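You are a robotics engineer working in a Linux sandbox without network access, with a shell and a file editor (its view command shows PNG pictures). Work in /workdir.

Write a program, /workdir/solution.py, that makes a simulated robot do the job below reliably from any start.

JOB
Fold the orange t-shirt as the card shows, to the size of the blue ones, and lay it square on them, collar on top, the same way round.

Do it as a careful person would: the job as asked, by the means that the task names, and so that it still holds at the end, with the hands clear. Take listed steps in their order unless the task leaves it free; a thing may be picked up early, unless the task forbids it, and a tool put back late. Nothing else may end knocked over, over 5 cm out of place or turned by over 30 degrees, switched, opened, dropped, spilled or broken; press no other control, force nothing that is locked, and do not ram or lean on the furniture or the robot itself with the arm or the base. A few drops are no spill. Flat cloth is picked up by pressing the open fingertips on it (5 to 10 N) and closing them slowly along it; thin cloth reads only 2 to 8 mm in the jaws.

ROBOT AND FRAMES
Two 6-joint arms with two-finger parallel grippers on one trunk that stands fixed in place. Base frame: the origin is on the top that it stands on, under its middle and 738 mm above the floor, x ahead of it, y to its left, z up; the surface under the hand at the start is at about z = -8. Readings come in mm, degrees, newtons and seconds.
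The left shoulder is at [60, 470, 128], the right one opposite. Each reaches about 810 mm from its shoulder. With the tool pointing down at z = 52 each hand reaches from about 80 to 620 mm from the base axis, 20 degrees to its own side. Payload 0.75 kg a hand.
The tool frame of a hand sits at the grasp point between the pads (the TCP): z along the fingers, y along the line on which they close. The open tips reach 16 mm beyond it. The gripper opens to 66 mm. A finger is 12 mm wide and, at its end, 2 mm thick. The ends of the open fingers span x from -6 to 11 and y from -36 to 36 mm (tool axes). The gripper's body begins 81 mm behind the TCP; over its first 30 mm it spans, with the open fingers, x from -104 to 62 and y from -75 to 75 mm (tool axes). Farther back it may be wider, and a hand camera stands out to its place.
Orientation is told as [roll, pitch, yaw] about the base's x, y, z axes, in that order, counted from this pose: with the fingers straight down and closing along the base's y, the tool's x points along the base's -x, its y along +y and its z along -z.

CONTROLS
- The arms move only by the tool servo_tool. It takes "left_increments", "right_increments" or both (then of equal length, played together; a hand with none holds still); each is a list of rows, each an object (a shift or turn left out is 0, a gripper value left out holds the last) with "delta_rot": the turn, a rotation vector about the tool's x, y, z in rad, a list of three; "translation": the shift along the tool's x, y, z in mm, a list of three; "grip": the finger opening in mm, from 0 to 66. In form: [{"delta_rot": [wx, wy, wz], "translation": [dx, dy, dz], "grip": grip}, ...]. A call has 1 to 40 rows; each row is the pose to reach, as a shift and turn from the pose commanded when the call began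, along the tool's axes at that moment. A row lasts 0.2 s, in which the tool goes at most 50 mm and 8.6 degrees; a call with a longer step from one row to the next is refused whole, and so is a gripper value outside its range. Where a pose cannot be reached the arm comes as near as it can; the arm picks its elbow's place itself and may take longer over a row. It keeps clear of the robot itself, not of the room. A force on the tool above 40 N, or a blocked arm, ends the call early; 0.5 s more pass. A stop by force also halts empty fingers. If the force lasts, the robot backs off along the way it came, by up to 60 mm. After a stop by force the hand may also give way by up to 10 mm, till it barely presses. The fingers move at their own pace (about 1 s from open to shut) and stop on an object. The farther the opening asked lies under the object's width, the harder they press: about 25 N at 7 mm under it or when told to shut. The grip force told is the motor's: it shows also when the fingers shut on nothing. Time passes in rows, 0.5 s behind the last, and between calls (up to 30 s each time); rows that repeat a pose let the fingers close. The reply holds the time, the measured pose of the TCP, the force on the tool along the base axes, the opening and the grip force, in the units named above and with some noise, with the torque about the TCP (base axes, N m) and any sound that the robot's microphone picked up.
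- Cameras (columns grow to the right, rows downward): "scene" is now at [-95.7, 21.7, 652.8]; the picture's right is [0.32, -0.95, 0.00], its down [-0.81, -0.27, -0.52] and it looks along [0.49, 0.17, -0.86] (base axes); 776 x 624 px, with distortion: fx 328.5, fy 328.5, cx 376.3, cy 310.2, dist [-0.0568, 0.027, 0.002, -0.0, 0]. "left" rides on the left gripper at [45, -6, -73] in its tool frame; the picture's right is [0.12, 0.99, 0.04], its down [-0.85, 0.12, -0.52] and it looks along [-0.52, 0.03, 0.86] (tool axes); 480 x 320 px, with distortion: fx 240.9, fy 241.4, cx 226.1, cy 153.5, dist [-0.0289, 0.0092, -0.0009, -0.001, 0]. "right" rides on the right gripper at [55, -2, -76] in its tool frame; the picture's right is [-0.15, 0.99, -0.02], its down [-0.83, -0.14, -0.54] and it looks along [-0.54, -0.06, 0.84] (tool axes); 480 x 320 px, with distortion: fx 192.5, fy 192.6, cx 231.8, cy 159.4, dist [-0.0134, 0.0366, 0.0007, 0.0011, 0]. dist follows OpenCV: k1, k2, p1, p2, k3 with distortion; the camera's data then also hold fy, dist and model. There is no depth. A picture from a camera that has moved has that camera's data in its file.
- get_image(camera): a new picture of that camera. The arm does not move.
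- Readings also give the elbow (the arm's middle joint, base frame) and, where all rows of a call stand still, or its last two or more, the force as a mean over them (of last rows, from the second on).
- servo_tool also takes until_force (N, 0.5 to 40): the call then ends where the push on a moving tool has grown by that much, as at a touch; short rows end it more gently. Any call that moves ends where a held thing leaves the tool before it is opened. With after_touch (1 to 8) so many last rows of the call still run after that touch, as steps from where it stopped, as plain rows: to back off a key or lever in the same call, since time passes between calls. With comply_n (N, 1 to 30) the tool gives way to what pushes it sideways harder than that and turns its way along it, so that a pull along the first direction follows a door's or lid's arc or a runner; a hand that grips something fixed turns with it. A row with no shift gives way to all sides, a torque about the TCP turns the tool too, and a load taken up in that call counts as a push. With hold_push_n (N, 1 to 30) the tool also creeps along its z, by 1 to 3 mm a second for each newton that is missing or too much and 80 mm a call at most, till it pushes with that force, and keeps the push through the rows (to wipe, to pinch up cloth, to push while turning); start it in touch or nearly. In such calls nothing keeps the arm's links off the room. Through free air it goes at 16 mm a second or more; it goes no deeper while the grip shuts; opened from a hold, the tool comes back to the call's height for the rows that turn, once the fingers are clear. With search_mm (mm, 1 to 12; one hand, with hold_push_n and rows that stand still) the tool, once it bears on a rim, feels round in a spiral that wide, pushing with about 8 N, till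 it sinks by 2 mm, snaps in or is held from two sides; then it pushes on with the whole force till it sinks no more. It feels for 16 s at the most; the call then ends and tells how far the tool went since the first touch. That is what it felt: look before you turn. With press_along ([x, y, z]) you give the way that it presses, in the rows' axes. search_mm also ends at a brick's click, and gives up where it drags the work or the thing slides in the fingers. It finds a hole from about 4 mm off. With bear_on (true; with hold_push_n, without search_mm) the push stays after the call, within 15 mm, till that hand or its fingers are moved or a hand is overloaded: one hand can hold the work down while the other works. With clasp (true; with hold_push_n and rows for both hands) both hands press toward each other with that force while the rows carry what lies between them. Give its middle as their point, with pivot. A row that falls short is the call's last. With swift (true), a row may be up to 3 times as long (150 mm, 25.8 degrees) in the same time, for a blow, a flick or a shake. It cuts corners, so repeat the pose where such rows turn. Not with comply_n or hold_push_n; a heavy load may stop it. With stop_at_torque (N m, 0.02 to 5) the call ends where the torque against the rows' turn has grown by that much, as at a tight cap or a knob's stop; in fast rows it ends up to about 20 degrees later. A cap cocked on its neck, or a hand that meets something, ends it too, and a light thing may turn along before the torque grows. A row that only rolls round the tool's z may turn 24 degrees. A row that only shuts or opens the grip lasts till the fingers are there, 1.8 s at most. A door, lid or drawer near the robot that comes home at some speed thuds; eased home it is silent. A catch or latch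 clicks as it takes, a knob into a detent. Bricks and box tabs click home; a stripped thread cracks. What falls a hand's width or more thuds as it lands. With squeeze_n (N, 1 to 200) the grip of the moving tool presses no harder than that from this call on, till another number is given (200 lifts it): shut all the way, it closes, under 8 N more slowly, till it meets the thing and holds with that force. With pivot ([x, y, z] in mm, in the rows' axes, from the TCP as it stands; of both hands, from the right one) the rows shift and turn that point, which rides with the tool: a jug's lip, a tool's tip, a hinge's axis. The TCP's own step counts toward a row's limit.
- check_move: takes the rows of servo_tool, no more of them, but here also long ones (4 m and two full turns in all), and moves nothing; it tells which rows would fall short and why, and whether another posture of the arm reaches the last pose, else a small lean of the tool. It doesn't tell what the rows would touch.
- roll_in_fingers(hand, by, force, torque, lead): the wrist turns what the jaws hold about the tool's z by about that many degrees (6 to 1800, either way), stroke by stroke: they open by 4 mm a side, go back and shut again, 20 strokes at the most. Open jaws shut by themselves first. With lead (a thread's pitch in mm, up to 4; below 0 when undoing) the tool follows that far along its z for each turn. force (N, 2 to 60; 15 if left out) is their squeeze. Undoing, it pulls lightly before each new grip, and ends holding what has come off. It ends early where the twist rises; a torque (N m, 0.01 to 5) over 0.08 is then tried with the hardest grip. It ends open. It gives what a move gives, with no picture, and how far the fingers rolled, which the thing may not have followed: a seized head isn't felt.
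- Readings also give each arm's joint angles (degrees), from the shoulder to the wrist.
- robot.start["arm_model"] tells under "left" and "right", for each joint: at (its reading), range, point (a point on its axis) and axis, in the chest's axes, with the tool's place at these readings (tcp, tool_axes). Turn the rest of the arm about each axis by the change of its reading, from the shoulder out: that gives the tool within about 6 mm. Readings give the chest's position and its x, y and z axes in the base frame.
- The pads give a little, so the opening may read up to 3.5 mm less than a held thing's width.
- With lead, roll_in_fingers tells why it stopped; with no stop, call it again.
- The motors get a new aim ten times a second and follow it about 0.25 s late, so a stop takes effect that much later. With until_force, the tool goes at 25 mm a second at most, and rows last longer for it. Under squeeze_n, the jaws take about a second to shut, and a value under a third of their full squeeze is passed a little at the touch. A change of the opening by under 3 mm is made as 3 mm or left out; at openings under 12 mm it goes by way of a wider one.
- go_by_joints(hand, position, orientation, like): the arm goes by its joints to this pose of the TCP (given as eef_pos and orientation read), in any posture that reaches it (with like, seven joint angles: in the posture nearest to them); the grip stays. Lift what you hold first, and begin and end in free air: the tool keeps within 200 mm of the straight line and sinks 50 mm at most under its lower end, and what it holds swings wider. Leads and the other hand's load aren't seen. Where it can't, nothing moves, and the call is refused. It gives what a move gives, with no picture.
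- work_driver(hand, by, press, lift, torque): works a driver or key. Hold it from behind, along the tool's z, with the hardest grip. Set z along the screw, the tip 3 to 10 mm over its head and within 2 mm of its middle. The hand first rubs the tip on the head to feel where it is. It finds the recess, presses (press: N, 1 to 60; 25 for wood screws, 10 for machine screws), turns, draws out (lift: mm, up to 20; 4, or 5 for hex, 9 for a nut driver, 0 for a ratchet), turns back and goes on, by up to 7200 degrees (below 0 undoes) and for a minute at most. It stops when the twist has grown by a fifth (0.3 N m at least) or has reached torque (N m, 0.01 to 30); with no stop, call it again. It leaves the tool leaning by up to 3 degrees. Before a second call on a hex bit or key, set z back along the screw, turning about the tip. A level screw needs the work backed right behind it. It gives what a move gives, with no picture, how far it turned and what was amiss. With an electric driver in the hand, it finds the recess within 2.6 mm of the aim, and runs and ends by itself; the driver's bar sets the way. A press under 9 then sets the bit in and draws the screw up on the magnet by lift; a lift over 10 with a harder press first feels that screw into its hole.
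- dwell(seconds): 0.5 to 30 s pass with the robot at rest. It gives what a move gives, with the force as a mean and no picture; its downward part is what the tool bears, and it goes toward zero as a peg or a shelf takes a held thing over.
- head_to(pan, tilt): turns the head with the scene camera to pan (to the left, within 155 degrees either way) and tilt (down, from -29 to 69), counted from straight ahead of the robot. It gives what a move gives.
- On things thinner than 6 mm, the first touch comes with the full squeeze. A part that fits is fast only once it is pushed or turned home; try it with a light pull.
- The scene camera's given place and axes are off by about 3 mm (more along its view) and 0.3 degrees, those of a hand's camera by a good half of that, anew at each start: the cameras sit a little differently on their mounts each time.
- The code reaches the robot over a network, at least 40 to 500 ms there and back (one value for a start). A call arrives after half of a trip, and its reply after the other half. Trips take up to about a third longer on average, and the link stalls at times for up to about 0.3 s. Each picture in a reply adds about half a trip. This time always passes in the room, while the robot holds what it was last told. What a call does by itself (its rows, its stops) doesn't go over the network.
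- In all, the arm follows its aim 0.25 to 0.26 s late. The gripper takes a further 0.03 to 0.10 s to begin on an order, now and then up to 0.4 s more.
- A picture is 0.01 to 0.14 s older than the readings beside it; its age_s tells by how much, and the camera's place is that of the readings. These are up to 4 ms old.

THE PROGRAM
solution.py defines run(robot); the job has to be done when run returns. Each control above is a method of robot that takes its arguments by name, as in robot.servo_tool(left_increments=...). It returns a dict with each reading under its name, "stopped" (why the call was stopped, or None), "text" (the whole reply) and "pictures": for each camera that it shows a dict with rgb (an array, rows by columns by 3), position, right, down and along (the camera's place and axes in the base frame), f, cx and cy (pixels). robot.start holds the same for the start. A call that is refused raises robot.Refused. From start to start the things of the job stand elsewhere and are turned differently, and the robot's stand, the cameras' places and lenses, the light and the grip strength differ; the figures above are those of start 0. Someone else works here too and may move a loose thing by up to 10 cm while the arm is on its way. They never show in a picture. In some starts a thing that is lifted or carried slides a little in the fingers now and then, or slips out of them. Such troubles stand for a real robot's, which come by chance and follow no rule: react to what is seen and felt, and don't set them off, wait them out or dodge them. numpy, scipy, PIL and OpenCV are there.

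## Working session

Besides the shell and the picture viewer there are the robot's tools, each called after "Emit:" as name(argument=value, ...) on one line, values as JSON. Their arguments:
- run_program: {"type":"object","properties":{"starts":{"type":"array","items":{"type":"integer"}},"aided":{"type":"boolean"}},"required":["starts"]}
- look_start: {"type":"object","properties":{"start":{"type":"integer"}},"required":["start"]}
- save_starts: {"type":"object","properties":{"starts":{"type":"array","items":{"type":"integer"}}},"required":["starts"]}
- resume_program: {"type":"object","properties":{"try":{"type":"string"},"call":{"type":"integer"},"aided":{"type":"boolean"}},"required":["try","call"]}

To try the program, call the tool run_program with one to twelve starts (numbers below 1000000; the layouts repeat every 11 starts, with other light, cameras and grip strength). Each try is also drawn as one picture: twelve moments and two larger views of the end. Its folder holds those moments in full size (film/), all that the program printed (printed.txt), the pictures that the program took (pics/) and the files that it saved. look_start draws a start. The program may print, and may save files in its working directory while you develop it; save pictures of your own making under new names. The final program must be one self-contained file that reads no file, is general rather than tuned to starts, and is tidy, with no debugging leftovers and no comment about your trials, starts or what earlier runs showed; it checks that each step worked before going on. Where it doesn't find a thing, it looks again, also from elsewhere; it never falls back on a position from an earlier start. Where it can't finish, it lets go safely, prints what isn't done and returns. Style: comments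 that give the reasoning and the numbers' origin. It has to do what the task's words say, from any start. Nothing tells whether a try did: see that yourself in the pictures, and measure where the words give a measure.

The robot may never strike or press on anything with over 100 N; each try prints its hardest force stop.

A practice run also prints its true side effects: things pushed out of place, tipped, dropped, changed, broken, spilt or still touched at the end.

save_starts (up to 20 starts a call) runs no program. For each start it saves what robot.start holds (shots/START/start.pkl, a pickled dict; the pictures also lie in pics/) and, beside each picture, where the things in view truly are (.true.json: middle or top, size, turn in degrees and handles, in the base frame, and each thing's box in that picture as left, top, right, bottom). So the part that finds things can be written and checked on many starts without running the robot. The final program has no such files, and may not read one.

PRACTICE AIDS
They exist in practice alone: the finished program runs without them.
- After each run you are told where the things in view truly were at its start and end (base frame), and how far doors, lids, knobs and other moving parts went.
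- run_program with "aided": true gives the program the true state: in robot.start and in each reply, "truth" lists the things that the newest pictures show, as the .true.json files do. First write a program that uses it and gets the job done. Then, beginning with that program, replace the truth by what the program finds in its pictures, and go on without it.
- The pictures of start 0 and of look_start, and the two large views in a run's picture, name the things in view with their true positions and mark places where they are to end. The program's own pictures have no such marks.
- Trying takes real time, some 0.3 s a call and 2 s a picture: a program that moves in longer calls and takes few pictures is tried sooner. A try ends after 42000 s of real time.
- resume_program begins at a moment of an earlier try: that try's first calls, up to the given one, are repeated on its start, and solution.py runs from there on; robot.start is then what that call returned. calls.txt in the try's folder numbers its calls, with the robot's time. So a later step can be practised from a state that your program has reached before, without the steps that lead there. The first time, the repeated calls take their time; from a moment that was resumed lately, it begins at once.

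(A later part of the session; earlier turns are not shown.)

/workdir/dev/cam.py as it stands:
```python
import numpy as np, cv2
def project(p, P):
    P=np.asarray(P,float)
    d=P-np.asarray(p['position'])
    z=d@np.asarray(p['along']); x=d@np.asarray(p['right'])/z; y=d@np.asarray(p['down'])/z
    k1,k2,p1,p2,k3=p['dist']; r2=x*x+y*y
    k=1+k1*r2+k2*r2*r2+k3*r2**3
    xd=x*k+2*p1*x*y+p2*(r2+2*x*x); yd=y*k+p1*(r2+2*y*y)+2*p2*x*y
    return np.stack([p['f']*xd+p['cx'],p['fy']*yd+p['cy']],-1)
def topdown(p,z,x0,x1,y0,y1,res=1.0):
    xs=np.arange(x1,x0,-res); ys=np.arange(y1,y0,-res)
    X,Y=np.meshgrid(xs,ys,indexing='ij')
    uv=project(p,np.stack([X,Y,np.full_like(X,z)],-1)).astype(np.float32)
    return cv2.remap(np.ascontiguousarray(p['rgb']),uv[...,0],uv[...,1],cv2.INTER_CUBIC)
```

```bash
cd /workdir && cat dev/exp3.py dev/trace.py dev/ids.py dev/sheet.py dev/util.py
```

```text
class Job(Handling):
    def survey(self):
        for hand in HANDS: self.arms.jump(hand, parked(hand))
        self.robot.head_to(pan=0, tilt=54)
        picture = self.picture()
        colours = level_map(picture, 0.0)
        taken = largest(is_orange(colours)) | largest(is_blue(colours))
        room = ndimage.distance_transform_edt(~taken)
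        aims = {}
        for hand in HANDS:
            spots = np.array([(x, y * SIDE[hand]) for y in (130, 200, 270, 340) for x in (440, 480, 330, 140)], float)
            spot = spots[np.argmax(np.minimum(value_at(room, spots), 60))]
            aims[hand] = changed(parked(hand), to=at(spot, -10), yaw=heading(outward(hand, spot)))
        aims = self.hover(aims, 20)
        self.arms.go({**aims, "rows": 4})
        self.floor = {hand: self.arms.measured(hand)[2] for hand in HANDS}
        self.table = float(np.mean(list(self.floor.values())))
        self.park()
        self.pile = places(largest(is_blue(level_map(picture, self.table + 28))))
        self.free = "left" if self.pile[:, 1].mean() < 0 else "right"
        self.side = SIDE[self.free]
        self.edge = float((self.pile[:, 1] * self.side).max())
        self.lane = self.side * max(0, self.edge + 170)

    def corner_wish(self, shirt, tip, depth=19):
        out = shirt.pointing(tip)
        self.robot.mark(tip, tip - depth * out)
        return tip - depth * out, left_of(out)

    def draw_out(self):
        arms, side = self.arms, self.side
        shirt = self.look(35)
        middle = shirt.points.mean(0)
        hand = self.free if middle[1] * side > -30 else OTHER[self.free]
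        aim = changed(parked(hand), to=at(middle, self.table + 42), yaw=heading(outward(hand, middle)))
        arms.go({hand: changed(aim, z=140)}, {hand: aim, "step": 35}, *[{hand: changed(aim, by=[0, 0, -1.5 * k], grip=0)} for k in (1, 2, 3, 4)],
                {hand: changed(aim, z=200, grip=0)})
        self.check_hold([hand])
        y = max(-60, self.edge + 90)
        arms.go({hand: self.carried(hand, [320, side * y, 370])}, {hand: self.carried(hand, [320, side * (y + 320), 45]), "step": 45})
        self.let_go([hand])

    def diagonal(self):
        arms, side = self.arms, self.side
        first, second = OTHER[self.free], self.free
        shirt = self.look()
        self.pinch({first: self.corner_wish(shirt, shirt.farthest([0, -side]))})
        y = max(-90, self.edge + 60)
        arms.go({first: self.carried(first, [300, side * 165, 520])}, {}, {first: self.carried(first, [300, side * y, 250]), "step": 40})
        shirt = self.look()
        self.pinch({second: self.corner_wish(shirt, shirt.farthest([0, side]))})
        lane = side * max(0, self.edge + 275)
        arms.go({second: self.carried(second, [380, lane + side * 170, 340]), first: self.carried(first, [380, lane - side * 170, 340])})
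        width = self.stretch(480)
        arms.go(self.pair(np.array([490, lane]), 310, width), {**self.pair(np.array([225, lane]), 35, width), "step": 45})
        self.let_go(HANDS)

    def lay(self, width, variant):
        arms = self.arms
        P = lambda x, z: self.pair(np.array([x, self.lane]), z + self.table, width)
        if variant == 0:
            arms.go({**P(550, 420), "step": 35}, {**P(190, 40), "step": 45}, {**P(NEAR_X, 14), "step": 30})
        elif variant == 1:
            arms.go({**P(520, 430), "step": 45}, {}, {**P(400, 330), "step": 85}, {**P(200, 50), "step": 90}, {**P(NEAR_X, 14), "step": 45}, swift=True)
        elif variant == 2:
            arms.go({**P(300, 440), "step": 45}, {**P(480, 420), "step": 100}, {**P(380, 250), "step": 110}, {**P(220, 50), "step": 95}, {**P(NEAR_X, 14), "step": 45}, swift=True)

    def assign(self, shirt, a, b):
        best = None
        for p, q in ((a, b), (b, a)):
            if abs(wrap(heading(p - q) - 90)) > 110: continue
            w = {"left": self.corner_wish(shirt, p), "right": self.corner_wish(shirt, q)}
            cost, aims = best_postures({h: (at(v[0], self.table), v[1]) for h, v in w.items()}, 90)
            if aims: yield cost + .2 * abs(wrap(heading(p - q) - 90)), w

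def run(robot):
    sid = start_id(robot)
    robot = Spy(robot); job = robot.job = Job(robot); arms = job.arms
    job.survey(); side = job.side
    def attempt(f):
        try: f()
        except Trouble as e:
            log('TROUBLE', e); job.let_go(HANDS)
    attempt(job.draw_out); attempt(job.diagonal)
    def cycle():
        shirt = job.look()
        H = np.array(robot.T['own_corners'])[:2, :2]
        C = np.array([c[0] for c in shirt.corners()])
        tips = [C[dist(C, h).argmin()] for h in H]
        log('corner errors', [round(float(dist(t, h))) for t, h in zip(tips, H)])
        if dist(*tips) < 120: tips[1] = C[np.argmin(abs(dist(C, tips[0]) - 290))]
        # face down results if the left hand takes the first hem corner
        ways = [(c + 100 * (dist(w['left'][0], H[0]) > dist(w['right'][0], H[0])), k, w) for k, (c, w) in enumerate(job.assign(shirt, *tips))]
        if not ways:
            tip = min(tips, key=lambda t: abs(t[1])); hand = 'left' if tip[1] > 0 else 'right'; log('fetch')
            job.pinch({hand: job.corner_wish(shirt, tip)}, slack=90)
            arms.go({hand: job.carried(hand, [np.clip(tip[0], 170, 400), 0, 50])}); job.let_go([hand]); return
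        w = min(ways)[2]; swap = dist(w['left'][0], H[0]) > dist(w['right'][0], H[0])
        job.pinch(w, slack=90)
        if swap and k > 0:
            log('swap'); ang = 0 if side > 0 else 180
            job.lift_pair(np.array([300, side * 130]), 400, ang)
            width = np.linalg.norm(job.span())
            arms.go(job.pair(np.array([300, side * 140]), 170, width, ang), job.pair(np.array([290, side * max(-40, job.edge + 65)]), job.table + 14, width, ang))
        else:
            v = (sid + k) % 3; log('variant', v)
            job.lift_pair(np.array([380, job.lane]), 450)
            width = job.stretch(300 if np.linalg.norm(job.span()) < 280 else 400); log('width', width)
            job.picture()
            job.lay(width, v)
        job.let_go(HANDS)
    for k in range(4): attempt(cycle)
    job.look()


# ===== development tracing (not part of the final program) =====
import pickle as _pickle, time as _time, sys as _sys
np.set_printoptions(precision=1, suppress=True, linewidth=220)
_LOG = open('log.txt', 'w', buffering=1)
def log(*a): _LOG.write(' '.join(f'{x:.2f}' if isinstance(x, float) else str(x) for x in a) + '\n')
class Spy:
    def __init__(s, robot):
        s.r = robot; s.start = robot.start; s.Refused = robot.Refused; s.n = 0; s.t0 = _time.time(); s.T = None; s.B = None; s.shots = []; s.job = None; s.marks = []; s.see(robot.start)
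    def see(s, o):
        for th in o.get('truth') or []:
            if 'orange' in th['name']: s.T = th
        b = [th for th in o.get('truth') or [] if 'blue' in th['name']]
        if b: s.B = max(b, key=lambda t: t['top_z'])
    def __getattr__(s, name):
        def call(**kw):
            f = _sys._getframe(1); st = []
            while f and f.f_code.co_name not in ('run', '<module>'):
                if f.f_code.co_name not in ('go', '_play', 'do', 'attempt', 'picture', 'look'): st.append(f.f_code.co_name)
                f = f.f_back
            tag = '.'.join(st[:3][::-1])
            try: o = getattr(s.r, name)(**kw)
            except s.Refused as e: log('REFUSED', tag, e); raise
            s.n += 1; s.see(o)
            line = f"{s.n} t={o.get('time_s')} r={_time.time()-s.t0:.0f} {name[:5]} {tag}"
            for h in HANDS:
                if name != 'check_move' and (h + '_increments' in kw or kw.get('hand') == h):
                    a = Arms.__new__(Arms); a.reply = o
                    line += f" | {h[0]} {a.measured(h)} g{o[h+'_grip_force']:.0f} F{np.round(o[h+'_ft_force']).astype(int)}"
            if name == 'get_image':
                p = o['pictures'][kw['camera']]
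                s.shots.append(dict(tag=tag, n=s.n, cam=kw['camera'], pic={k: v for k, v in p.items() if k != 'rgb'}, T=s.T, B=s.B, marks=[],
                                    st={h: v.copy() for h, v in s.job.arms.aim.items()}, z=getattr(s.job, 'table', -5), yc=getattr(s.job, 'lane', 0),
                                    job={k: v for k, v in vars(s.job).items() if isinstance(v, (int, float, str, dict))}))
                s.save()
                if s.T: line += f" {np.array(s.T['own_corners'] + [s.T['neck']]).astype(int).tolist()} open {s.T['lies_open']} top {s.T['top_z']}"
            log(' '.join(line.split()))
            extra = [x for x in o['text'].split('\n') if x and not x.startswith(('time_s', 'left_', 'right_', 'chest', 'head', 'left joints', 'right joints', 'stops so', 'picture'))]
            if extra and name != 'get_image': log('   TEXT', extra)
            return o
        return call
    def save(s): _pickle.dump(s.shots, open('shots.pkl', 'wb'))
    def mark(s, *pts):
        sc = [x for x in s.shots if x['cam'] == 'scene']
        if sc: sc[-1]['marks'].append(np.array([np.asarray(p, float)[:2] for p in pts])); s.save()
IDS={(328.5, 376.3): 0, (356.0, 381.0): 1, (390.5, 367.2): 2, (360.6, 369.3): 3, (440.2, 391.4): 4, (360.6, 394.2): 5, (445.2, 386.9): 6, (381.0, 400.6): 7, (365.7, 403.1): 8, (357.1, 386.6): 9, (382.6, 374.0): 10, (358.3, 381.7): 11, (392.0, 376.8): 12, (397.6, 408.8): 13, (394.1, 390.3): 14, (438.1, 400.0): 15, (395.9, 401.7): 16, (385.1, 401.4): 17, (385.6, 386.0): 18, (416.6, 379.8): 19}
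def start_id(robot):
    p=robot.start['pictures']['scene']; return IDS.get((p['f'],p['cx']),-1)
import sys; sys.path.insert(0,'/workdir/dev')
from util import *
run=sys.argv[1]; tags=sys.argv[2].split(','); res=float(sys.argv[3]); ncol=int(sys.argv[4])
ds=sorted(sum([glob.glob(f'/workdir/runs/{r}_*') for r in run.split(',')],[]),key=lambda d:(int(d.split('start')[1].split('_')[0]),d))
if len(sys.argv)>5 and sys.argv[5]!='all': ds=[d for d in ds if d.split('start')[1].split('_')[0] in sys.argv[5].split(',')]
mode=sys.argv[6] if len(sys.argv)>6 else ''
ims=[]
for d in ds:
    S=shots(d); row=[]
    sel=[s for s in S if tags==['*'] or any(t in s['tag'] or t==str(s.get('n')) for t in tags)]
    if 'last' in mode: sel=sel[-(ncol if 'row' in mode else 1):]
    for s in sel:
        p=load(s)
        if s['cam']!='scene':
            if 'hand' not in mode: continue
            im=cv2.resize(p['rgb'],None,fx=1.25/res,fy=1.25/res,interpolation=cv2.INTER_AREA)
        elif any(v[2]>150 and v[-1]<1 for v in s['st'].values()):
            if 'air' not in mode: continue
            c=project(p,np.mean([v[:3]-[0,0,min(v[2]/2,130)] for v in s['st'].values() if v[-1]<1],0)); r=150
            im=cv2.resize(cv2.getRectSubPix(p['rgb'],(2*r,int(2*r*.92)),(float(c[0]),float(c[1]))),None,fx=300/r/res,fy=300/r/res,interpolation=cv2.INTER_AREA)
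        else:
            yc=np.clip(s['T']['centre'][1],-350,350) if s.get('T') else s.get('yc',0)
            z=s.get('z',-5)+4
            im=topdown(p,z,40,600,yc-300,yc+300,res); f=lambda q:(int((yc+300-q[1])/res),int((600-q[0])/res))
            if s.get('T'):
                for q,c in zip(s['T']['own_corners']+[s['T']['neck']],[(255,0,0)]*2+[(0,200,0)]*2+[(0,0,255)]): cv2.circle(im,f(q),2,c,-1)
            for m in s.get('marks',[]):
                cv2.polylines(im,[np.array([f(q) for q in m],np.int32)],False,(0,255,255),1); cv2.circle(im,f(m[0]),3,(0,255,255),1)
        row.append(label(im,d.split('start')[1]+f" #{s.get('n','')} "+s['tag'][-22:],.4))
    ims+=(row+[np.zeros((2,2,3),np.uint8)]*(-len(row)%ncol)) if 'row' in mode else row
grid(ims,ncol)
import pickle,glob,cv2,numpy as np,json,sys,os
sys.path.insert(0,'/workdir/dev')
from cam import *
from scipy.spatial.transform import Rotation as Rot
np.set_printoptions(precision=1,suppress=True,linewidth=200)
DOWN=np.diag([-1.,1.,-1.])
def rpy(r=0,p=0,y=0): return Rot.from_euler('xyz',[r,p,y],degrees=True).as_matrix()@DOWN
def shots(d):
    S=pickle.load(open(d+'/shots.pkl','rb'))
    fs=sorted(f for f in glob.glob(d+'/pics/*.png') if not os.path.basename(f).startswith('000'))
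    fs=fs[len(fs)-len(S):]
    for s,f in zip(S,fs):
        assert s['cam'] in os.path.basename(f),(f,s['cam'])
        s['file']=f
    return S
def load(s):
    p=dict(s['pic']); p['rgb']=cv2.imread(s['file'])[:,:,::-1].copy(); return p
def grid(ims,n,out='/workdir/pics/a.png'):
    h=max(i.shape[0] for i in ims); w=max(i.shape[1] for i in ims)
    ims=[np.pad(i,((0,h-i.shape[0]),(0,w-i.shape[1]),(0,0))) for i in ims]
    ims+= [np.zeros_like(ims[0])]*(-len(ims)%n)
    cv2.imwrite(out,np.vstack([np.hstack(ims[k:k+n]) for k in range(0,len(ims),n)])[:,:,::-1])
def label(im,t,sc=.45):
    im=np.ascontiguousarray(im); cv2.putText(im,t,(3,14),0,sc,(0,0,0),3); cv2.putText(im,t,(3,14),0,sc,(0,255,0),1); return im
```

```bash
cd /workdir && sed -i 's/side \* (y + 320), 45/side * (y + 290), 45/' dev/exp3.py && cat src/[1-4]*.py dev/trace.py dev/ids.py dev/exp3.py > solution.py && python3 -c "import solution" && rm -f log.txt
```

```text
(no output)
```

Emit:
run_program(starts=[0,1,2,3,4,5,6,7,8,9,10,17], aided=true)

```text
start 0: the program ran to its end; ended at 136 s after 66 calls; force stops 0; side effects: none; picture: runs/009_start0/film.png
truly, at the start (base frame, mm): orange t-shirt middle [190.0, 219.0, 20.0], its own corners (two of the hem, then the upper outer ends) [[198.0, 168.0, -7.0], [168.0, 226.0, -7.0], [128.0, 282.0, -7.0], [256.0, 182.0, -7.0]], the middle of its top edge [175.0, 274.0, 13.0], 20% lying open; folded blue t-shirt middle [224.0, -185.0, 21.0]; folded blue t-shirt middle [230.0, -190.0, 1.0]; clothes peg box middle [790.0, -413.0, 42.0], turned -90.0 degrees
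truly, at the end (base frame, mm): orange t-shirt middle [320.0, 60.0, -1.0], its own corners (two of the hem, then the upper outer ends) [[109.0, 234.0, 1.0], [121.0, -74.0, -2.0], [389.0, -92.0, -7.0], [410.0, 238.0, -7.0]], the middle of its top edge [515.0, 41.0, -7.0], 84% lying open; folded blue t-shirt middle [222.0, -186.0, 1.0]; folded blue t-shirt middle [201.0, -173.0, 19.0]

start 1: the program ran to its end; ended at 149 s after 63 calls; force stops 0; side effects: none; picture: runs/009_start1/film.png
truly, at the start (base frame, mm): orange t-shirt middle [172.0, 118.0, 26.0], its own corners (two of the hem, then the upper outer ends) [[178.0, 66.0, -1.0], [150.0, 126.0, -2.0], [113.0, 183.0, -2.0], [237.0, 78.0, -2.0]], the middle of its top edge [159.0, 173.0, 19.0], 20% lying open; folded blue t-shirt middle [262.0, -213.0, 27.0]; folded blue t-shirt middle [269.0, -219.0, 7.0]; clothes peg box middle [763.0, -483.0, 47.0], turned -94.0 degrees
truly, at the end (base frame, mm): orange t-shirt middle [269.0, 34.0, 6.0], its own corners (two of the hem, then the upper outer ends) [[97.0, 196.0, 0.0], [125.0, -83.0, -1.0], [342.0, -121.0, 35.0], [338.0, 152.0, -2.0]], the middle of its top edge [460.0, 18.0, -1.0], 71% lying open; folded blue t-shirt middle [262.0, -208.0, 26.0]; folded blue t-shirt middle [269.0, -219.0, 7.0]

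start 2: the program ran to its end; ended at 139 s after 64 calls; force stops 0; side effects: none; picture: runs/009_start2/film.png
truly, at the start (base frame, mm): orange t-shirt middle [322.0, -84.0, 22.0], its own corners (two of the hem, then the upper outer ends) [[342.0, -37.0, -5.0], [336.0, -102.0, -6.0], [341.0, -170.0, -6.0], [286.0, -18.0, -6.0]], the middle of its top edge [306.0, -139.0, 15.0], 20% lying open; folded blue t-shirt middle [297.0, 303.0, 23.0]; folded blue t-shirt middle [289.0, 306.0, 3.0]
truly, at the end (base frame, mm): orange t-shirt middle [293.0, -13.0, 1.0], its own corners (two of the hem, then the upper outer ends) [[81.0, 149.0, -5.0], [64.0, -131.0, 1.0], [427.0, -186.0, 16.0], [426.0, 191.0, 6.0]], the middle of its top edge [376.0, -30.0, -5.0], 83% lying open; folded blue t-shirt middle [297.0, 303.0, 23.0]; folded blue t-shirt middle [289.0, 306.0, 3.0]

start 3: the program ran to its end; ended at 154 s after 65 calls; force stops 0; side effects: none; picture: runs/009_start3/film.png
truly, at the start (base frame, mm): orange t-shirt middle [327.0, -115.0, 22.0], its own corners (two of the hem, then the upper outer ends) [[343.0, -65.0, -5.0], [344.0, -131.0, -6.0], [356.0, -198.0, -6.0], [284.0, -52.0, -6.0]], the middle of its top edge [318.0, -171.0, 15.0], 20% lying open; folded blue t-shirt middle [337.0, 285.0, 23.0]; folded blue t-shirt middle [329.0, 287.0, 3.0]
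truly, at the end (base frame, mm): orange t-shirt middle [327.0, -16.0, -3.0], its own corners (two of the hem, then the upper outer ends) [[105.0, 142.0, -5.0], [97.0, -151.0, 10.0], [458.0, -177.0, 6.0], [450.0, 194.0, 2.0]], the middle of its top edge [523.0, -29.0, -5.0], 92% lying open; folded blue t-shirt middle [337.0, 285.0, 23.0]; folded blue t-shirt middle [329.0, 287.0, 3.0]

start 4: the program ran to its end; ended at 128 s after 65 calls; force stops 0; side effects: none; picture: runs/009_start4/film.png
truly, at the start (base frame, mm): orange t-shirt middle [270.0, 207.0, 26.0], its own corners (two of the hem, then the upper outer ends) [[267.0, 156.0, -1.0], [251.0, 219.0, -2.0], [224.0, 282.0, -2.0], [327.0, 157.0, -2.0]], the middle of its top edge [267.0, 264.0, 19.0], 20% lying open; clothes peg box middle [752.0, -453.0, 47.0], turned -96.0 degrees; folded blue t-shirt middle [133.0, -166.0, 27.0]; folded blue t-shirt middle [140.0, -170.0, 7.0]
truly, at the end (base frame, mm): orange t-shirt middle [305.0, 68.0, 5.0], its own corners (two of the hem, then the upper outer ends) [[123.0, 236.0, 3.0], [112.0, -32.0, 25.0], [321.0, -55.0, 1.0], [410.0, 264.0, 1.0]], the middle of its top edge [500.0, 29.0, -1.0], 77% lying open; folded blue t-shirt middle [125.0, -162.0, 26.0]; folded blue t-shirt middle [136.0, -169.0, 7.0]

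start 5: the program ran to its end; ended at 131 s after 65 calls; force stops 0; side effects: none; picture: runs/009_start5/film.png
truly, at the start (base frame, mm): orange t-shirt middle [314.0, -116.0, 19.0], its own corners (two of the hem, then the upper outer ends) [[317.0, -65.0, -8.0], [334.0, -128.0, -9.0], [362.0, -190.0, -8.0], [257.0, -67.0, -8.0]], the middle of its top edge [318.0, -173.0, 12.0], 21% lying open; folded blue t-shirt middle [357.0, 276.0, 20.0]; folded blue t-shirt middle [356.0, 284.0, 0.0]
truly, at the end (base frame, mm): orange t-shirt middle [288.0, -28.0, -2.0], its own corners (two of the hem, then the upper outer ends) [[119.0, 116.0, 12.0], [137.0, -162.0, 20.0], [410.0, -159.0, 5.0], [423.0, 161.0, 0.0]], the middle of its top edge [428.0, -50.0, -8.0], 73% lying open; folded blue t-shirt middle [357.0, 276.0, 20.0]; folded blue t-shirt middle [356.0, 284.0, 0.0]

start 6: the program ran to its end; ended at 140 s after 64 calls; force stops 0; side effects: none; picture: runs/009_start6/film.png
truly, at the start (base frame, mm): orange t-shirt middle [270.0, 3.0, 24.0], its own corners (two of the hem, then the upper outer ends) [[277.0, 54.0, -3.0], [289.0, -11.0, -4.0], [312.0, -75.0, -3.0], [217.0, 57.0, -3.0]], the middle of its top edge [270.0, -54.0, 17.0], 20% lying open; folded blue t-shirt middle [293.0, 385.0, 25.0]; folded blue t-shirt middle [287.0, 390.0, 5.0]
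truly, at the end (base frame, mm): orange t-shirt middle [331.0, -7.0, 0.0], its own corners (two of the hem, then the upper outer ends) [[99.0, 149.0, 3.0], [109.0, -157.0, 7.0], [419.0, -154.0, -3.0], [411.0, 204.0, -1.0]], the middle of its top edge [530.0, -6.0, -3.0], 91% lying open; folded blue t-shirt middle [293.0, 385.0, 25.0]; folded blue t-shirt middle [287.0, 390.0, 5.0]

start 7: the program ran to its end; ended at 155 s after 66 calls; force stops 0; side effects: none; picture: runs/009_start7/film.png
truly, at the start (base frame, mm): orange t-shirt middle [252.0, 54.0, 23.0], its own corners (two of the hem, then the upper outer ends) [[249.0, 2.0, -5.0], [232.0, 66.0, -5.0], [205.0, 128.0, -5.0], [309.0, 4.0, -5.0]], the middle of its top edge [248.0, 111.0, 16.0], 20% lying open; folding card middle [693.0, -21.0, 127.0], turned -84.0 degrees; folded blue t-shirt middle [310.0, -434.0, 24.0]; folded blue t-shirt middle [318.0, -436.0, 4.0]
truly, at the end (base frame, mm): orange t-shirt middle [321.0, -2.0, -1.0], its own corners (two of the hem, then the upper outer ends) [[96.0, 150.0, 8.0], [104.0, -157.0, -4.0], [438.0, -133.0, -5.0], [367.0, 100.0, -5.0]], the middle of its top edge [520.0, 7.0, -4.0], 86% lying open; folded blue t-shirt middle [310.0, -434.0, 24.0]; folded blue t-shirt middle [318.0, -436.0, 4.0]; flower pot middle [636.0, 605.0, 40.0], turned -32.0 degrees

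start 8: the program ran to its end; ended at 136 s after 60 calls; force stops 0; side effects: none; picture: runs/009_start8/film.png
truly, at the start (base frame, mm): orange t-shirt middle [264.0, 207.0, 28.0], its own corners (two of the hem, then the upper outer ends) [[238.0, 163.0, 0.0], [252.0, 227.0, 0.0], [256.0, 295.0, 0.0], [292.0, 137.0, 0.0]], the middle of its top edge [286.0, 260.0, 21.0], 20% lying open; clothes peg box middle [742.0, -438.0, 49.0], turned -97.0 degrees; folded blue t-shirt middle [187.0, -200.0, 29.0]; folded blue t-shirt middle [191.0, -207.0, 9.0]; folding card middle [674.0, 180.0, 132.0], turned -88.0 degrees
truly, at the end (base frame, mm): orange t-shirt middle [278.0, 68.0, 12.0], its own corners (two of the hem, then the upper outer ends) [[81.0, 165.0, 11.0], [166.0, -10.0, 1.0], [368.0, 27.0, 15.0], [422.0, 208.0, 3.0]], the middle of its top edge [455.0, 28.0, 4.0], 50% lying open; folded blue t-shirt middle [187.0, -200.0, 29.0]; folded blue t-shirt middle [191.0, -207.0, 9.0]

start 9: the program ran to its end; ended at 164 s after 69 calls; force stops 0; side effects: none; picture: runs/009_start9/film.png
truly, at the start (base frame, mm): orange t-shirt middle [308.0, -261.0, 26.0], its own corners (two of the hem, then the upper outer ends) [[343.0, -224.0, -2.0], [316.0, -283.0, -2.0], [296.0, -349.0, -2.0], [296.0, -186.0, -2.0]], the middle of its top edge [274.0, -307.0, 19.0], 20% lying open; folded blue t-shirt middle [266.0, 215.0, 27.0]; folded blue t-shirt middle [258.0, 213.0, 7.0]
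truly, at the end (base frame, mm): orange t-shirt middle [240.0, -110.0, 7.0], its own corners (two of the hem, then the upper outer ends) [[129.0, 68.0, 8.0], [170.0, -185.0, 17.0], [350.0, -199.0, 30.0], [280.0, 6.0, 2.0]], the middle of its top edge [419.0, -119.0, -1.0], 53% lying open; folded blue t-shirt middle [266.0, 215.0, 27.0]; folded blue t-shirt middle [258.0, 213.0, 7.0]

start 10: the program ran to its end; ended at 141 s after 65 calls; force stops 0; side effects: none; picture: runs/009_start10/film.png
truly, at the start (base frame, mm): orange t-shirt middle [298.0, -19.0, 26.0], its own corners (two of the hem, then the upper outer ends) [[311.0, 31.0, -1.0], [315.0, -34.0, -2.0], [330.0, -101.0, -2.0], [252.0, 41.0, -2.0]], the middle of its top edge [291.0, -75.0, 19.0], 20% lying open; folded blue t-shirt middle [422.0, 362.0, 27.0]; folded blue t-shirt middle [413.0, 362.0, 7.0]
truly, at the end (base frame, mm): orange t-shirt middle [305.0, -28.0, 4.0], its own corners (two of the hem, then the upper outer ends) [[106.0, 147.0, 1.0], [114.0, -141.0, 8.0], [339.0, -151.0, -2.0], [405.0, 112.0, -2.0]], the middle of its top edge [501.0, -67.0, -1.0], 82% lying open; folded blue t-shirt middle [422.0, 362.0, 27.0]; folded blue t-shirt middle [413.0, 362.0, 7.0]

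start 17: the program ran to its end; ended at 134 s after 66 calls; force stops 0; side effects: none; picture: runs/009_start17/film.png
truly, at the start (base frame, mm): orange t-shirt middle [270.0, 3.0, 24.0], its own corners (two of the hem, then the upper outer ends) [[277.0, 54.0, -3.0], [289.0, -11.0, -4.0], [312.0, -75.0, -3.0], [217.0, 57.0, -3.0]], the middle of its top edge [270.0, -54.0, 17.0], 20% lying open; folded blue t-shirt middle [293.0, 385.0, 25.0]; folded blue t-shirt middle [287.0, 390.0, 5.0]
truly, at the end (base frame, mm): orange t-shirt middle [293.0, -13.0, 3.0], its own corners (two of the hem, then the upper outer ends) [[109.0, 151.0, 30.0], [102.0, -122.0, 5.0], [397.0, -240.0, 5.0], [406.0, 208.0, -1.0]], the middle of its top edge [406.0, -25.0, -3.0], 78% lying open; folded blue t-shirt middle [293.0, 385.0, 25.0]; folded blue t-shirt middle [287.0, 390.0, 5.0]
```

```bash
cd /workdir && python3 dev/sheet.py 009 "*" 1.9 5 0,1,2,3 row,last && cp pics/a.png pics/a1.png && python3 dev/sheet.py 009 "*" 1.9 5 4,5,6,7 row,last && cp pics/a.png pics/a2.png; cat runs/009_start3/log.txt | cut -c1-230
```

```text
1 t=2.3 r=2 go_by survey.jump | l [301.1 439.4 226.3 -0.1 -1. 0.1 66. ] g0 F[ 9 -2 6]
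2 t=4.1 r=3 go_by survey.jump | r [ 300.7 -438.9 226.5 0. -1.1 -0.3 66. ] g0 F[8 2 6]
3 t=5.4 r=4 head_ survey
4 t=None r=6 get_i survey [[343, -65, -5], [344, -131, -6], [356, -198, -6], [284, -52, -6], [318, -171, 15]] open 0.2 top 84.0
5 t=9.2 r=8 servo survey.hover | l [437.9 131.6 20.1 -41.8 -0.3 0.4 19.8] g0 F[ 2 -1 4] | r [ 139.7 -131.8 21.4 76.7 -0.2 -0.4 19.5] g0 F[1 2 4]
6 t=10.8 r=10 servo survey | l [439.6 130.2 -7. -41.8 -0.2 0.3 19.8] g0 F[ 3 -3 17] | r [ 140.5 -130. -8.8 76.6 -0.2 -0.3 19.5] g0 F[-1 0 12]
7 t=14.2 r=13 servo survey.park | l [301.8 438.1 225.6 -0. -0.4 0.2 50. ] g0 F[ 8 -1 4] | r [ 297.3 -438.9 225.9 0.1 -0.6 -0.2 50. ] g0 F[-6 -1 -6]
8 t=None r=14 get_i draw_out [[343, -65, -5], [344, -131, -6], [356, -198, -6], [284, -52, -6], [318, -171, 15]] open 0.2 top 84.0
9 t=19.7 r=63 servo draw_out | r [ 318.8 -104.7 180.5 54.9 -1.3 -1.7 4.2] g3 F[ 0 1 -5]
10 t=23.7 r=126 servo draw_out | r [ 318.6 -229.4 44.8 54.6 -0.4 0. 4.2] g4 F[1 1 5]
11 t=25.5 r=157 servo draw_out.let_go | r [ 316.2 -232. 120.8 54.9 -1.4 -1.3 30.2] g0 F[ 1 0 -6]
12 t=27.9 r=162 servo draw_out.let_go.park | r [ 298.3 -439.1 221.5 0.3 -1.4 -0.3 50.2] g0 F[ 1 0 -6]
13 t=None r=164 get_i diagonal [[354, -34, -5], [330, -65, -5], [296, -57, -2], [241, -53, -6], [321, -207, -6]] open 0.24 top 66.0
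14 t=32.0 r=171 servo diagonal.pinch.hover | l [356.6 -43.5 20.7 -88.5 0.1 -7.5 50. ] g0 F[ 1 -4 5]
15 t=35.0 r=229 servo diagonal.pinch | l [353. -41.6 5.3 -89. -1. -6. 3.8] g29 F[-6 8 -4]
16 t=40.7 r=324 servo diagonal | l [299.6 87.3 247.7 -88.5 0.1 -0.1 3.8] g29 F[ 0 -1 3]
17 t=None r=330 get_i diagonal [[298, 99, 256], [259, 101, -5], [280, -201, 3], [393, -53, 23], [254, -24, 0]] open 0.25 top 270.0
18 t=44.8 r=387 servo diagonal.pinch.hover | r [ 304.3 -179.7 22.3 83.8 -0.3 -0.4 50.2] g0 F[2 1 4]
19 t=47.6 r=437 servo diagonal.pinch | r [ 300. -182.7 11. 83.9 -1.3 -1.7 3.5] g29 F[ 1 0 -8]
20 t=50.0 r=478 servo diagonal | l [377.6 73.1 331.2 -88.5 14.2 -17.2 3.8] g29 F[-11 13 -13] | r [ 378.5 -265.7 332.8 83.9 -0.7 -0.6 3.5] g29 F[-11 -7 -11]
21 t=51.0 r=493 servo diagonal.stretch | l [382.8 88.8 324.6 -88.7 13.8 -17.1 3.8] g29 F[ 13 -16 14] | r [ 382.9 -284.5 329.8 83.8 -1.3 -1. 3.5] g30 F[13 7 10]
22 t=52.0 r=509 servo diagonal.stretch | l [382.7 109.3 325.4 -88.7 13.7 -17.2 3.8] g30 F[ 13 -15 13] | r [ 383. -304.1 331. 83.9 -1.3 -0.9 3.5] g29 F[13 6 10]
23 t=53.2 r=526 servo diagonal.stretch | l [382.2 129.3 325.7 -88.8 13.6 -17.3 3.8] g29 F[ 12 -14 11] | r [ 383.1 -324.3 330.5 83.9 -1.4 -0.8 3.5] g29 F[12 6 10]
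24 t=54.2 r=541 servo diagonal.stretch | l [381.5 138.2 325.5 -88.9 13.6 -17.3 3.8] g30 F[ 10 -12 12] | r [ 383.5 -334.5 331. 84. -1.4 -0.8 3.5] g29 F[13 7 10]
25 t=57.5 r=595 servo diagonal | l [224.4 139.8 33.9 -88.8 -0. 0.4 3.8] g29 F[ 1 -2 4] | r [ 225.1 -334.9 33.1 84.3 -0.9 -0.5 3.5] g29 F[ 6 5 -1]
26 t=59.4 r=620 servo diagonal.let_go | l [222.7 142.3 109.9 -88.9 -0.8 1.8 29.8] g0 F[-1 0 -7] | r [ 222.7 -335.2 117. 83.8 -0.8 -0.7 30.5] g0 F[-1 1 -6]
27 t=62.7 r=623 servo diagonal.let_go.park | l [297.7 438. 223.4 -0.4 -1. 0.2 49.8] g0 F[-5 1 -7] | r [ 297.5 -438.7 225. 0.5 -0.6 -0.1 48.5] g0 F[-6 -1 -6]
28 t=None r=624 get_i cycle [[213, 154, 1], [349, -77, -6], [195, -364, 1], [502, -14, 1], [387, -245, -5]] open 0.64 top 26.0
corner errors [10, 126]
29 t=67.3 r=627 servo cycle.pinch.hover | l [214. 146.6 24.6 -63.4 -0.2 0.4 49.8] g0 F[ 1 -2 5] | r [417.8 9.1 12.9 104.8 -2.7 6.7 48.5] g0 F[-15 -20 -2]
30 t=70.7 r=676 servo cycle.pinch | l [213.2 151.5 13. -63.7 -0.9 1.9 2.8] g29 F[ 1 0 -8] | r [418.4 11.1 -3.9 104.9 -2.3 7.4 3. ] g29 F[17 20 -3]
variant 0
31 t=74.2 r=745 servo cycle.lift_pair | l [ 383.8 115.8 436.7 -121.2 25.8 -27.9 2.5] g29 F[ 12 -14 17] | r [ 384.6 -111.7 431.3 47.9 25.3 27.8 3. ] g29 F[ 1 1 -6]
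32 t=75.2 r=762 servo cycle.stretch | l [ 384. 133.8 437.7 -121.4 25.9 -28.1 2.5] g29 F[ 12 -13 18] | r [ 383.9 -133.4 437.6 47.5 25.8 28.2 3. ] g30 F[10 12 16]
33 t=76.3 r=778 servo cycle.stretch | l [ 382.2 141.5 437. -121.7 25.7 -28.3 2.5] g29 F[ 12 -13 16] | r [ 382.1 -140.5 436.8 47.7 25.5 28.3 3. ] g29 F[11 13 15]
width 281.94
34 t=None r=785 get_i cycle [[381, 151, 445], [383, 178, 165], [367, -92, 15], [414, -145, 376], [344, -94, 198]] open 0.12 top 457.0
35 t=81.5 r=865 servo cycle.lay | l [ 125.5 141.3 5.3 -121.7 0.1 0.2 2.5] g29 F[ 1 -2 6] | r [ 125.8 -141.8 6.4 47.7 0.1 -0.3 3. ] g29 F[0 2 4]
36 t=83.4 r=893 servo cycle.let_go | l [ 123.9 146.6 83.8 -121.7 -0.3 2. 29.5] g0 F[ 0 0 -6] | r [ 124.5 -145.6 83.6 47.3 -0.2 -1.6 30. ] g0 F[ 0 0 -7]
37 t=87.9 r=902 servo cycle.let_go.park | l [296.6 439.9 224.8 -0.2 -0.9 0.2 50.5] g0 F[-6 1 -7] | r [ 297.7 -440.2 225.2 0. -0.9 -0.1 50.5] g0 F[-7 0 -7]
38 t=None r=903 get_i cycle [[96, 140, 7], [375, 168, -5], [464, -106, -6], [121, -216, 4], [319, -121, -5]] open 0.78 top 22.0
corner errors [12, 15]
39 t=92.6 r=908 servo cycle.pinch.hover | l [103. 137.5 24.3 -47.9 -0.1 0.2 50.5] g0 F[ 1 -2 5] | r [376.1 159.2 17. 53.2 23.8 31.2 50.5] g0 F[1 3 4]
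40 t=95.6 r=947 servo cycle.pinch | l [ 99.6 143.1 14.8 -48.3 -0.4 1.9 3. ] g12 F[ 0 0 -8] | r [384.2 152.5 -7.8 52.6 23.5 29.4 3.2] g10 F[ 2 3 -5]
variant 1
41 t=99.7 r=1010 servo cycle.lift_pair | l [ 379.9 137.5 442.1 -144.1 25.4 -26.1 3. ] g11 F[ -9 10 -15] | r [ 386. -129.9 432.6 -42.3 24.9 25.8 3. ] g9 F[ 1 2 -6]
42 t=100.8 r=1023 servo cycle.stretch | l [ 384.7 144.2 437.2 -144.3 25.2 -26.1 3. ] g11 F[ 10 -11 14] | r [ 385.1 -144.5 436.5 -42.6 25.1 26. 3. ] g8 F[12 11 15]
width 288.69
43 t=None r=1027 get_i cycle [[377, 153, 453], [376, -140, 443], [398, -137, 105], [401, 169, 97], [371, -33, 35]] open 0.14 top 455.0
44 t=104.9 r=1081 servo cycle.lay | l [ 127.2 144.8 6.5 -144.4 -0.1 0.4 3. ] g12 F[ 1 -2 5] | r [ 127.6 -144.2 4.5 -42.5 0.2 -0.4 3. ] g8 F[0 1 5]
45 t=106.7 r=1103 servo cycle.let_go | l [ 124.4 150.4 83.9 -144.3 -0.3 1.8 30. ] g0 F[ 0 0 -6] | r [ 125.5 -149.3 84.7 -42.5 -0.1 -1.6 30. ] g0 F[ 1 0 -6]
46 t=111.8 r=1112 servo cycle.let_go.park | l [296.9 440.2 224.7 -0.2 -1. 0.2 51. ] g0 F[-6 1 -6] | r [ 298.8 -439.6 224.9 -0.1 -0.9 -0.2 49. ] g0 F[-7 0 -7]
47 t=None r=1113 get_i cycle [[94, 153, 15], [85, -132, 7], [442, -170, 6], [430, 216, -5], [507, -26, -5]] open 0.92 top 24.0
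corner errors [12, 4]
48 t=115.7 r=1116 servo cycle.pinch.hover | l [110.5 149.1 25.6 -56.1 -0.1 0.3 51. ] g0 F[ 1 -2 5] | r [ 97.3 -120.6 24.1 40.5 -0. -0.4 49. ] g0 F[0 0 5]
49 t=118.5 r=1146 servo cycle.pinch | l [108. 154.6 15.4 -56.4 -0.2 1.8 3.5] g8 F[ 0 0 -8] | r [ 94.2 -124.6 12.5 40.5 -0. -1.8 3.2] g4 F[ 1 0 -7]
variant 2
50 t=122.2 r=1214 servo cycle.lift_pair | l [380.4 131.8 441.4 -52.5 25.1 -26.4 3.5] g8 F[-5 4 -7] | r [ 386.5 -128.2 431.6 44.1 24.3 25.5 3.2] g4 F[ 0 0 -6]
51 t=123.6 r=1234 servo cycle.stretch | l [382.1 141.9 436.4 -53. 24.6 -26.6 3.5] g8 F[ 9 -11 10] | r [ 384.3 -141.6 436.2 44.4 24.6 26.4 3.2] g4 F[12 14 17]
width 283.46
52 t=None r=1239 get_i cycle [[370, 158, 438], [370, -152, 447], [411, -142, 95], [356, 191, 114], [382, 3, 36]] open 0.11 top 457.0
53 t=127.5 r=1295 servo cycle.lay | l [124. 143.9 -0.5 -53. -0.3 1.4 3.5] g8 F[ 2 -12 -2] | r [ 126. -143.8 -0.1 44.4 -0.4 -1.3 3.2] g4 F[ 3 10 -2]
54 t=129.3 r=1319 servo cycle.let_go | l [123.3 148.2 83.4 -52.4 -0.2 1.7 30.5] g0 F[-1 1 -8] | r [ 123.9 -146.9 83.4 43.9 -0.2 -1.6 30.2] g0 F[ 0 1 -7]
55 t=132.4 r=1322 servo cycle.let_go.park | l [296.6 439.9 225.1 -0.2 -0.7 0.2 50.5] g0 F[-7 0 -7] | r [ 298.2 -439.9 225. 0.2 -0.6 -0.1 50.2] g0 F[-4 0 -5]
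56 t=None r=1323 get_i cycle [[111, 149, -2], [106, -145, 9], [394, -158, -6], [447, 176, 5], [297, 3, -5]] open 0.68 top 38.0
corner errors [12, 3]
57 t=136.0 r=1326 servo cycle.pinch.hover | l [126. 145.8 25.4 -54.3 -0.1 0.5 50.5] g0 F[ 0 -2 5] | r [ 121.7 -136. 23. 42.5 -0.1 -0.5 50.2] g0 F[0 2 5]
58 t=138.9 r=1356 servo cycle.pinch | l [126.4 151.5 15.4 -54.4 -0.2 1.8 3.5] g4 F[ 1 -1 -8] | r [ 121.1 -138.8 13.9 42.5 -0.3 -1.6 3.2] g10 F[ 0 1 -7]
variant 0
59 t=142.4 r=1409 servo cycle.lift_pair | l [382.9 135.1 430.9 -53.2 24.4 -25. 3.2] g4 F[ 0 0 -6] | r [ 385.8 -133.1 433.5 43.6 24.7 25.4 3.2] g10 F[5 6 4]
60 t=143.4 r=1421 servo cycle.stretch | l [382.4 143. 435.6 -53.6 24.9 -26. 3.5] g4 F[ 12 -14 18] | r [ 384. -142.3 437.5 44. 24.9 26.2 3.2] g11 F[11 13 16]
width 285.28
61 t=None r=1426 get_i cycle [[378, 148, 433], [369, -153, 453], [431, -138, 101], [427, 171, 117], [389, 3, 41]] open 0.13 top 459.0
62 t=148.7 r=1499 servo cycle.lay | l [125.6 142.2 5.8 -53. 0.1 0.2 3.2] g3 F[ 0 -3 5] | r [ 125.8 -143.6 5.9 44. -0.1 -0.4 3.2] g10 F[2 1 4]
63 t=150.6 r=1520 servo cycle.let_go | l [124.1 147.5 83.3 -52.9 -0.3 2. 30.2] g0 F[ 0 -1 -6] | r [ 124.1 -147.6 84.7 44.1 -0.4 -1.6 30.2] g0 F[ 0 0 -5]
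64 t=153.2 r=1523 servo cycle.let_go.park | l [296.3 440.6 224. -0.1 -0.7 0.1 50.2] g0 F[-6 2 -7] | r [ 297.5 -439.5 225. 0.1 -0.8 -0.2 50.2] g0 F[-6 -2 -6]
65 t=None r=1525 get_i [[105, 142, -5], [97, -151, 10], [458, -177, 6], [450, 194, 2], [523, -29, -5]] open 0.92 top 19.0
```

```bash
cd /workdir && for s in 0 1 2 3 4 5 6 7 8 9 10 17; do echo "== $s"; grep -E "get_i (cycle|\[)|variant|swap|fetch|TROUBLE|TEXT|width|corner err" runs/009_start$s/log.txt | grep -v "top 4[0-9][0-9]" | sed -E 's/t=None r=[0-9]+ get_i //' | cut -c1-170; done; python3 - <<'E'
import re
s=open('dev/sheet.py').read()
s=s.replace("""    if 'last' in mode: sel""","""    if 'air' not in mode: sel=[s for s in sel if s['cam']!='scene' or not any(v[2]>150 and v[-1]<1 for v in s['st'].values())]
    if 'last' in mode: sel""")
open('dev/sheet.py','w').write(s)
E
python3 dev/sheet.py 009 "*" 1.6 5 0,1,2,3 row,last && cp pics/a.png pics/a1.png && python3 dev/sheet.py 009 "*" 1.6 5 4,5,6,7 row,last && cp pics/a.png pics/a2.png;python3 dev/sheet.py 009 "*" 1.6 5 8,9,10,17 row,last && cp pics/a.png pics/a3.png
```

```text
== 0
28 cycle [[204, -14, 9], [341, 208, -7], [226, 420, 7], [388, 59, 0], [392, 303, -7]] open 0.55 top 31.0
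corner errors [10, 111]
variant 0
width 391.17
38 cycle [[120, -137, 40], [383, -52, -7], [359, 271, -7], [282, 150, 5], [125, 272, 8]] open 0.62 top 48.0
corner errors [20, 6]
variant 1
width 276.94
48 cycle [[99, 243, -3], [118, -64, -7], [398, -87, -7], [374, 204, -7], [507, 87, -6]] open 0.82 top 23.0
corner errors [2, 6]
variant 2
width 283.05
57 cycle [[99, 227, 5], [112, -77, -4], [423, -125, -4], [435, 228, -7], [288, 44, -7]] open 0.65 top 32.0
corner errors [9, 5]
variant 0
width 283.10
66 [[109, 234, 1], [121, -74, -2], [389, -92, -7], [410, 238, -7], [515, 41, -7]] open 0.84 top 29.0
== 1
28 cycle [[278, -109, 3], [359, 142, -1], [195, 325, 6], [218, -85, 6], [309, 140, 4]] open 0.42 top 31.0
corner errors [17, 23]
variant 1
width 272.92
38 cycle [[128, -99, 15], [132, 181, 14], [388, 303, 0], [400, -146, 4], [485, 83, -1]] open 0.84 top 29.0
corner errors [18, 21]
swap
45 cycle [[151, -56, 40], [419, -63, 16], [461, 160, -1], [163, 86, -2], [314, 86, -1]] open 0.44 top 43.0
corner errors [14, 44]
variant 0
width 278.08
54 cycle [[83, 210, 7], [111, -48, -2], [394, -119, 4], [364, 154, 3], [446, 89, -1]] open 0.68 top 41.0
corner errors [7, 25]
variant 1
width 272.39
63 [[97, 196, 0], [125, -83, -1], [342, -121, 35], [338, 152, -2], [460, 18, -1]] open 0.71 top 51.0
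== 2
28 cycle [[218, 182, 14], [376, -20, 11], [198, -322, -2], [480, 34, -6], [426, -202, -5]] open 0.71 top 21.0
corner errors [7, 102]
variant 2
width 264.38
37 cycle [[100, 142, 9], [380, 175, -5], [296, -111, -6], [168, -153, 25], [310, -215, -3]] open 0.75 top 39.0
corner errors [6, 18]
variant 0
width 300.88
46 cycle [[127, 155, 30], [132, -130, 2], [445, -138, 17], [384, 128, -6], [489, -14, -2]] open 0.8 top 36.0
corner errors [28, 17]
variant 1
width 286.24
55 cycle [[97, 146, 1], [130, -128, 21], [462, -130, 12], [378, 126, -6], [506, 6, -5]] open 0.86 top 33.0
corner errors [26, 29]
variant 2
width 296.85
64 [[81, 149, -5], [64, -131, 1], [427, -186, 16], [426, 191, 6], [376, -30, -5]] open 0.83 top 33.0
== 3
28 cycle [[213, 154, 1], [349, -77, -6], [195, -364, 1], [502, -14, 1], [387, -245, -5]] open 0.64 top 26.0
corner errors [10, 126]
variant 0
width 281.94
38 cycle [[96, 140, 7], [375, 168, -5], [464, -106, -6], [121, -216, 4], [319, -121, -5]] open 0.78 top 22.0
corner errors [12, 15]
variant 1
width 288.69
47 cycle [[94, 153, 15], [85, -132, 7], [442, -170, 6], [430, 216, -5], [507, -26, -5]] open 0.92 top 24.0
corner errors [12, 4]
variant 2
width 283.46
56 cycle [[111, 149, -2], [106, -145, 9], [394, -158, -6], [447, 176, 5], [297, 3, -5]] open 0.68 top 38.0
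corner errors [12, 3]
variant 0
width 285.28
65 [[105, 142, -5], [97, -151, 10], [458, -177, 6], [450, 194, 2], [523, -29, -5]] open 0.92 top 19.0
== 4
28 cycle [[273, 26, 1], [316, 45, 13], [345, 346, -2], [424, 257, -1], [218, 396, 6]] open 0.49 top 30.0
corner errors [92, 139]
variant 1
width 384.93
38 cycle [[214, -37, 15], [251, -77, 40], [475, 55, 1], [122, 294, 7], [313, 248, -1]] open 0.7 top 52.0
corner errors [84, 33]
swap
45 cycle [[120, 192, -1], [168, 22, 25], [424, 1, 3], [297, 181, 6], [439, 174, -1]] open 0.42 top 56.0
corner errors [16, 37]
variant 0
width 274.87
56 cycle [[118, 259, 0], [118, 2, 28], [302, -53, -1], [446, 287, 18], [494, 39, -1]] open 0.79 top 40.0
corner errors [5, 14]
variant 1
width 245.21
65 [[123, 236, 3], [112, -32, 25], [321, -55, 1], [410, 264, 1], [500, 29, -1]] open 0.77 top 32.0
== 5
28 cycle [[217, 120, -2], [403, -21, -8], [336, -335, -8], [350, -95, -8], [264, -299, -8]] open 0.51 top 20.0
corner errors [13, 13]
variant 2
width 274.18
38 cycle [[130, 117, 7], [133, -165, -4], [422, -179, -1], [414, 88, 30], [338, -18, -8]] open 0.64 top 30.0
corner errors [10, 11]
variant 0
width 279.30
47 cycle [[118, 120, 11], [133, -158, 8], [417, -157, 3], [405, 139, -8], [479, -32, -8]] open 0.79 top 22.0
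corner errors [14, 25]
variant 1
width 274.68
56 cycle [[121, 119, 16], [144, -156, 13], [379, -179, 2], [383, 143, -8], [449, -61, -8]] open 0.7 top 28.0
corner errors [14, 29]
variant 2
width 271.95
65 [[119, 116, 12], [137, -162, 20], [410, -159, 5], [423, 161, 0], [428, -50, -8]] open 0.73 top 29.0
== 6
28 cycle [[201, 253, 6], [406, 69, -2], [291, -235, -1], [417, 34, -3], [293, -187, -3]] open 0.53 top 24.0
corner errors [6, 15]
variant 0
width 279.54
37 cycle [[128, 148, 17], [131, -146, 27], [365, -252, -3], [119, -160, 13], [357, -181, 10]] open 0.49 top 37.0
corner errors [5, 33]
variant 1
width 279.84
46 cycle [[77, 142, 7], [68, -148, 13], [388, -149, -4], [118, -164, 20], [330, -171, 4]] open 0.49 top 36.0
corner errors [4, 8]
variant 2
width 284.58
55 cycle [[99, 149, 6], [110, -152, 17], [457, -211, -2], [427, 132, 38], [363, -3, -3]] open 0.74 top 39.0
corner errors [5, 3]
variant 0
width 285.41
64 [[99, 149, 3], [109, -157, 7], [419, -154, -3], [411, 204, -1], [530, -6, -3]] open 0.91 top 28.0
== 7
28 cycle [[235, -233, -4], [275, -154, -4], [269, 171, -5], [358, -28, -5], [239, 171, 18]] open 0.5 top 29.0
corner errors [9, 22]
variant 1
width 263.32
38 cycle [[72, -135, 9], [291, -161, -4], [470, 86, -5], [105, 144, 10], [250, 171, -2]] open 0.76 top 33.0
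corner errors [10, 16]
variant 2
width 269.99
48 cycle [[100, 139, 24], [94, -141, -4], [441, -200, 0], [434, 146, 21], [303, -16, -4]] open 0.68 top 39.0
corner errors [14, 8]
variant 0
width 274.89
57 cycle [[95, 155, 16], [93, -141, -4], [407, -161, -5], [372, 91, -5], [513, 7, -4]] open 0.83 top 24.0
corner errors [11, 8]
variant 1
width 281.81
66 [[96, 150, 8], [104, -157, -4], [438, -133, -5], [367, 100, -5], [520, 7, -4]] open 0.86 top 18.0
== 8
28 cycle [[230, -48, 4], [327, 35, 4], [317, 329, 0], [385, 190, 2], [194, 348, 20]] open 0.54 top 28.0
corner errors [25, 60]
variant 2
width 131.87
37 cycle [[115, 19, 22], [217, 124, 26], [305, 116, 0], [329, -63, 0], [240, 31, 12]] open 0.34 top 68.0
corner errors [29, 73]
swap
44 cycle [[252, -62, 29], [360, -13, 0], [389, 110, 0], [211, 161, 1], [274, 131, 5]] open 0.33 top 71.0
corner errors [34, 49]
swap
51 cycle [[213, -34, 24], [383, 18, 0], [411, 115, 0], [191, 185, 3], [319, 122, 0]] open 0.38 top 66.0
corner errors [26, 56]
variant 2
width 161.96
60 [[81, 165, 11], [166, -10, 1], [368, 27, 15], [422, 208, 3], [455, 28, 4]] open 0.5 top 42.0
== 9
28 cycle [[222, 36, -1], [382, -166, 9], [221, -409, 18], [429, -45, -1], [354, -290, -1]] open 0.55 top 47.0
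corner errors [29, 82]
variant 0
width 359.43
38 cycle [[171, 61, -1], [111, -179, 37], [343, -224, -2], [236, -126, 8], [156, -278, -1]] open 0.4 top 41.0
corner errors [1, 103]
variant 1
width 387.72
49 cycle [[134, 145, 3], [187, 18, 11], [325, -244, 1], [260, -162, 20], [152, -283, -1]] open 0.46 top 30.0
corner errors [8, 62]
variant 2
width 213.38
59 cycle [[111, 37, 8], [127, -159, 3], [374, -147, 11], [300, -23, 14], [390, -147, -1]] open 0.45 top 38.0
corner errors [3, 70]
variant 0
width 276.18
69 [[129, 68, 8], [170, -185, 17], [350, -199, 30], [280, 6, 2], [419, -119, -1]] open 0.53 top 39.0
== 10
28 cycle [[214, 216, -1], [398, 51, -1], [302, -263, -2], [363, -39, -2], [256, -242, -1]] open 0.51 top 34.0
corner errors [7, 9]
variant 1
width 269.06
38 cycle [[95, 138, 9], [125, -138, 20], [344, -216, -2], [427, 185, 2], [492, -52, -1]] open 0.86 top 37.0
corner errors [13, 29]
variant 2
width 274.14
47 cycle [[90, 139, 1], [112, -133, 25], [432, -207, -1], [431, 198, 9], [381, -36, -1]] open 0.8 top 38.0
corner errors [4, 24]
variant 0
width 279.09
56 cycle [[101, 150, -1], [110, -133, 10], [366, -168, -2], [398, 136, -2], [506, -47, -1]] open 0.87 top 26.0
corner errors [6, 24]
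variant 1
width 283.03
65 [[106, 147, 1], [114, -141, 8], [339, -151, -2], [405, 112, -2], [501, -67, -1]] open 0.82 top 28.0
== 17
28 cycle [[198, 251, 0], [419, 104, -3], [370, -214, -2], [343, -7, -3], [231, -208, -3]] open 0.56 top 27.0
corner errors [5, 5]
variant 2
width 275.91
38 cycle [[123, 145, 28], [149, -138, 13], [415, -155, 5], [431, 154, 2], [290, -29, -3]] open 0.63 top 34.0
corner errors [4, 36]
variant 0
width 265.96
47 cycle [[121, 128, 25], [137, -146, 23], [366, -205, 7], [368, 129, -3], [479, -23, -3]] open 0.78 top 38.0
corner errors [3, 22]
variant 1
width 280.70
57 cycle [[99, 150, 32], [131, -144, 26], [340, -144, -3], [372, 128, -3], [475, -17, -3]] open 0.79 top 36.0
corner errors [7, 20]
variant 2
width 278.00
66 [[109, 151, 30], [102, -122, 5], [397, -240, 5], [406, 208, -1], [406, -25, -3]] open 0.78 top 32.0
```

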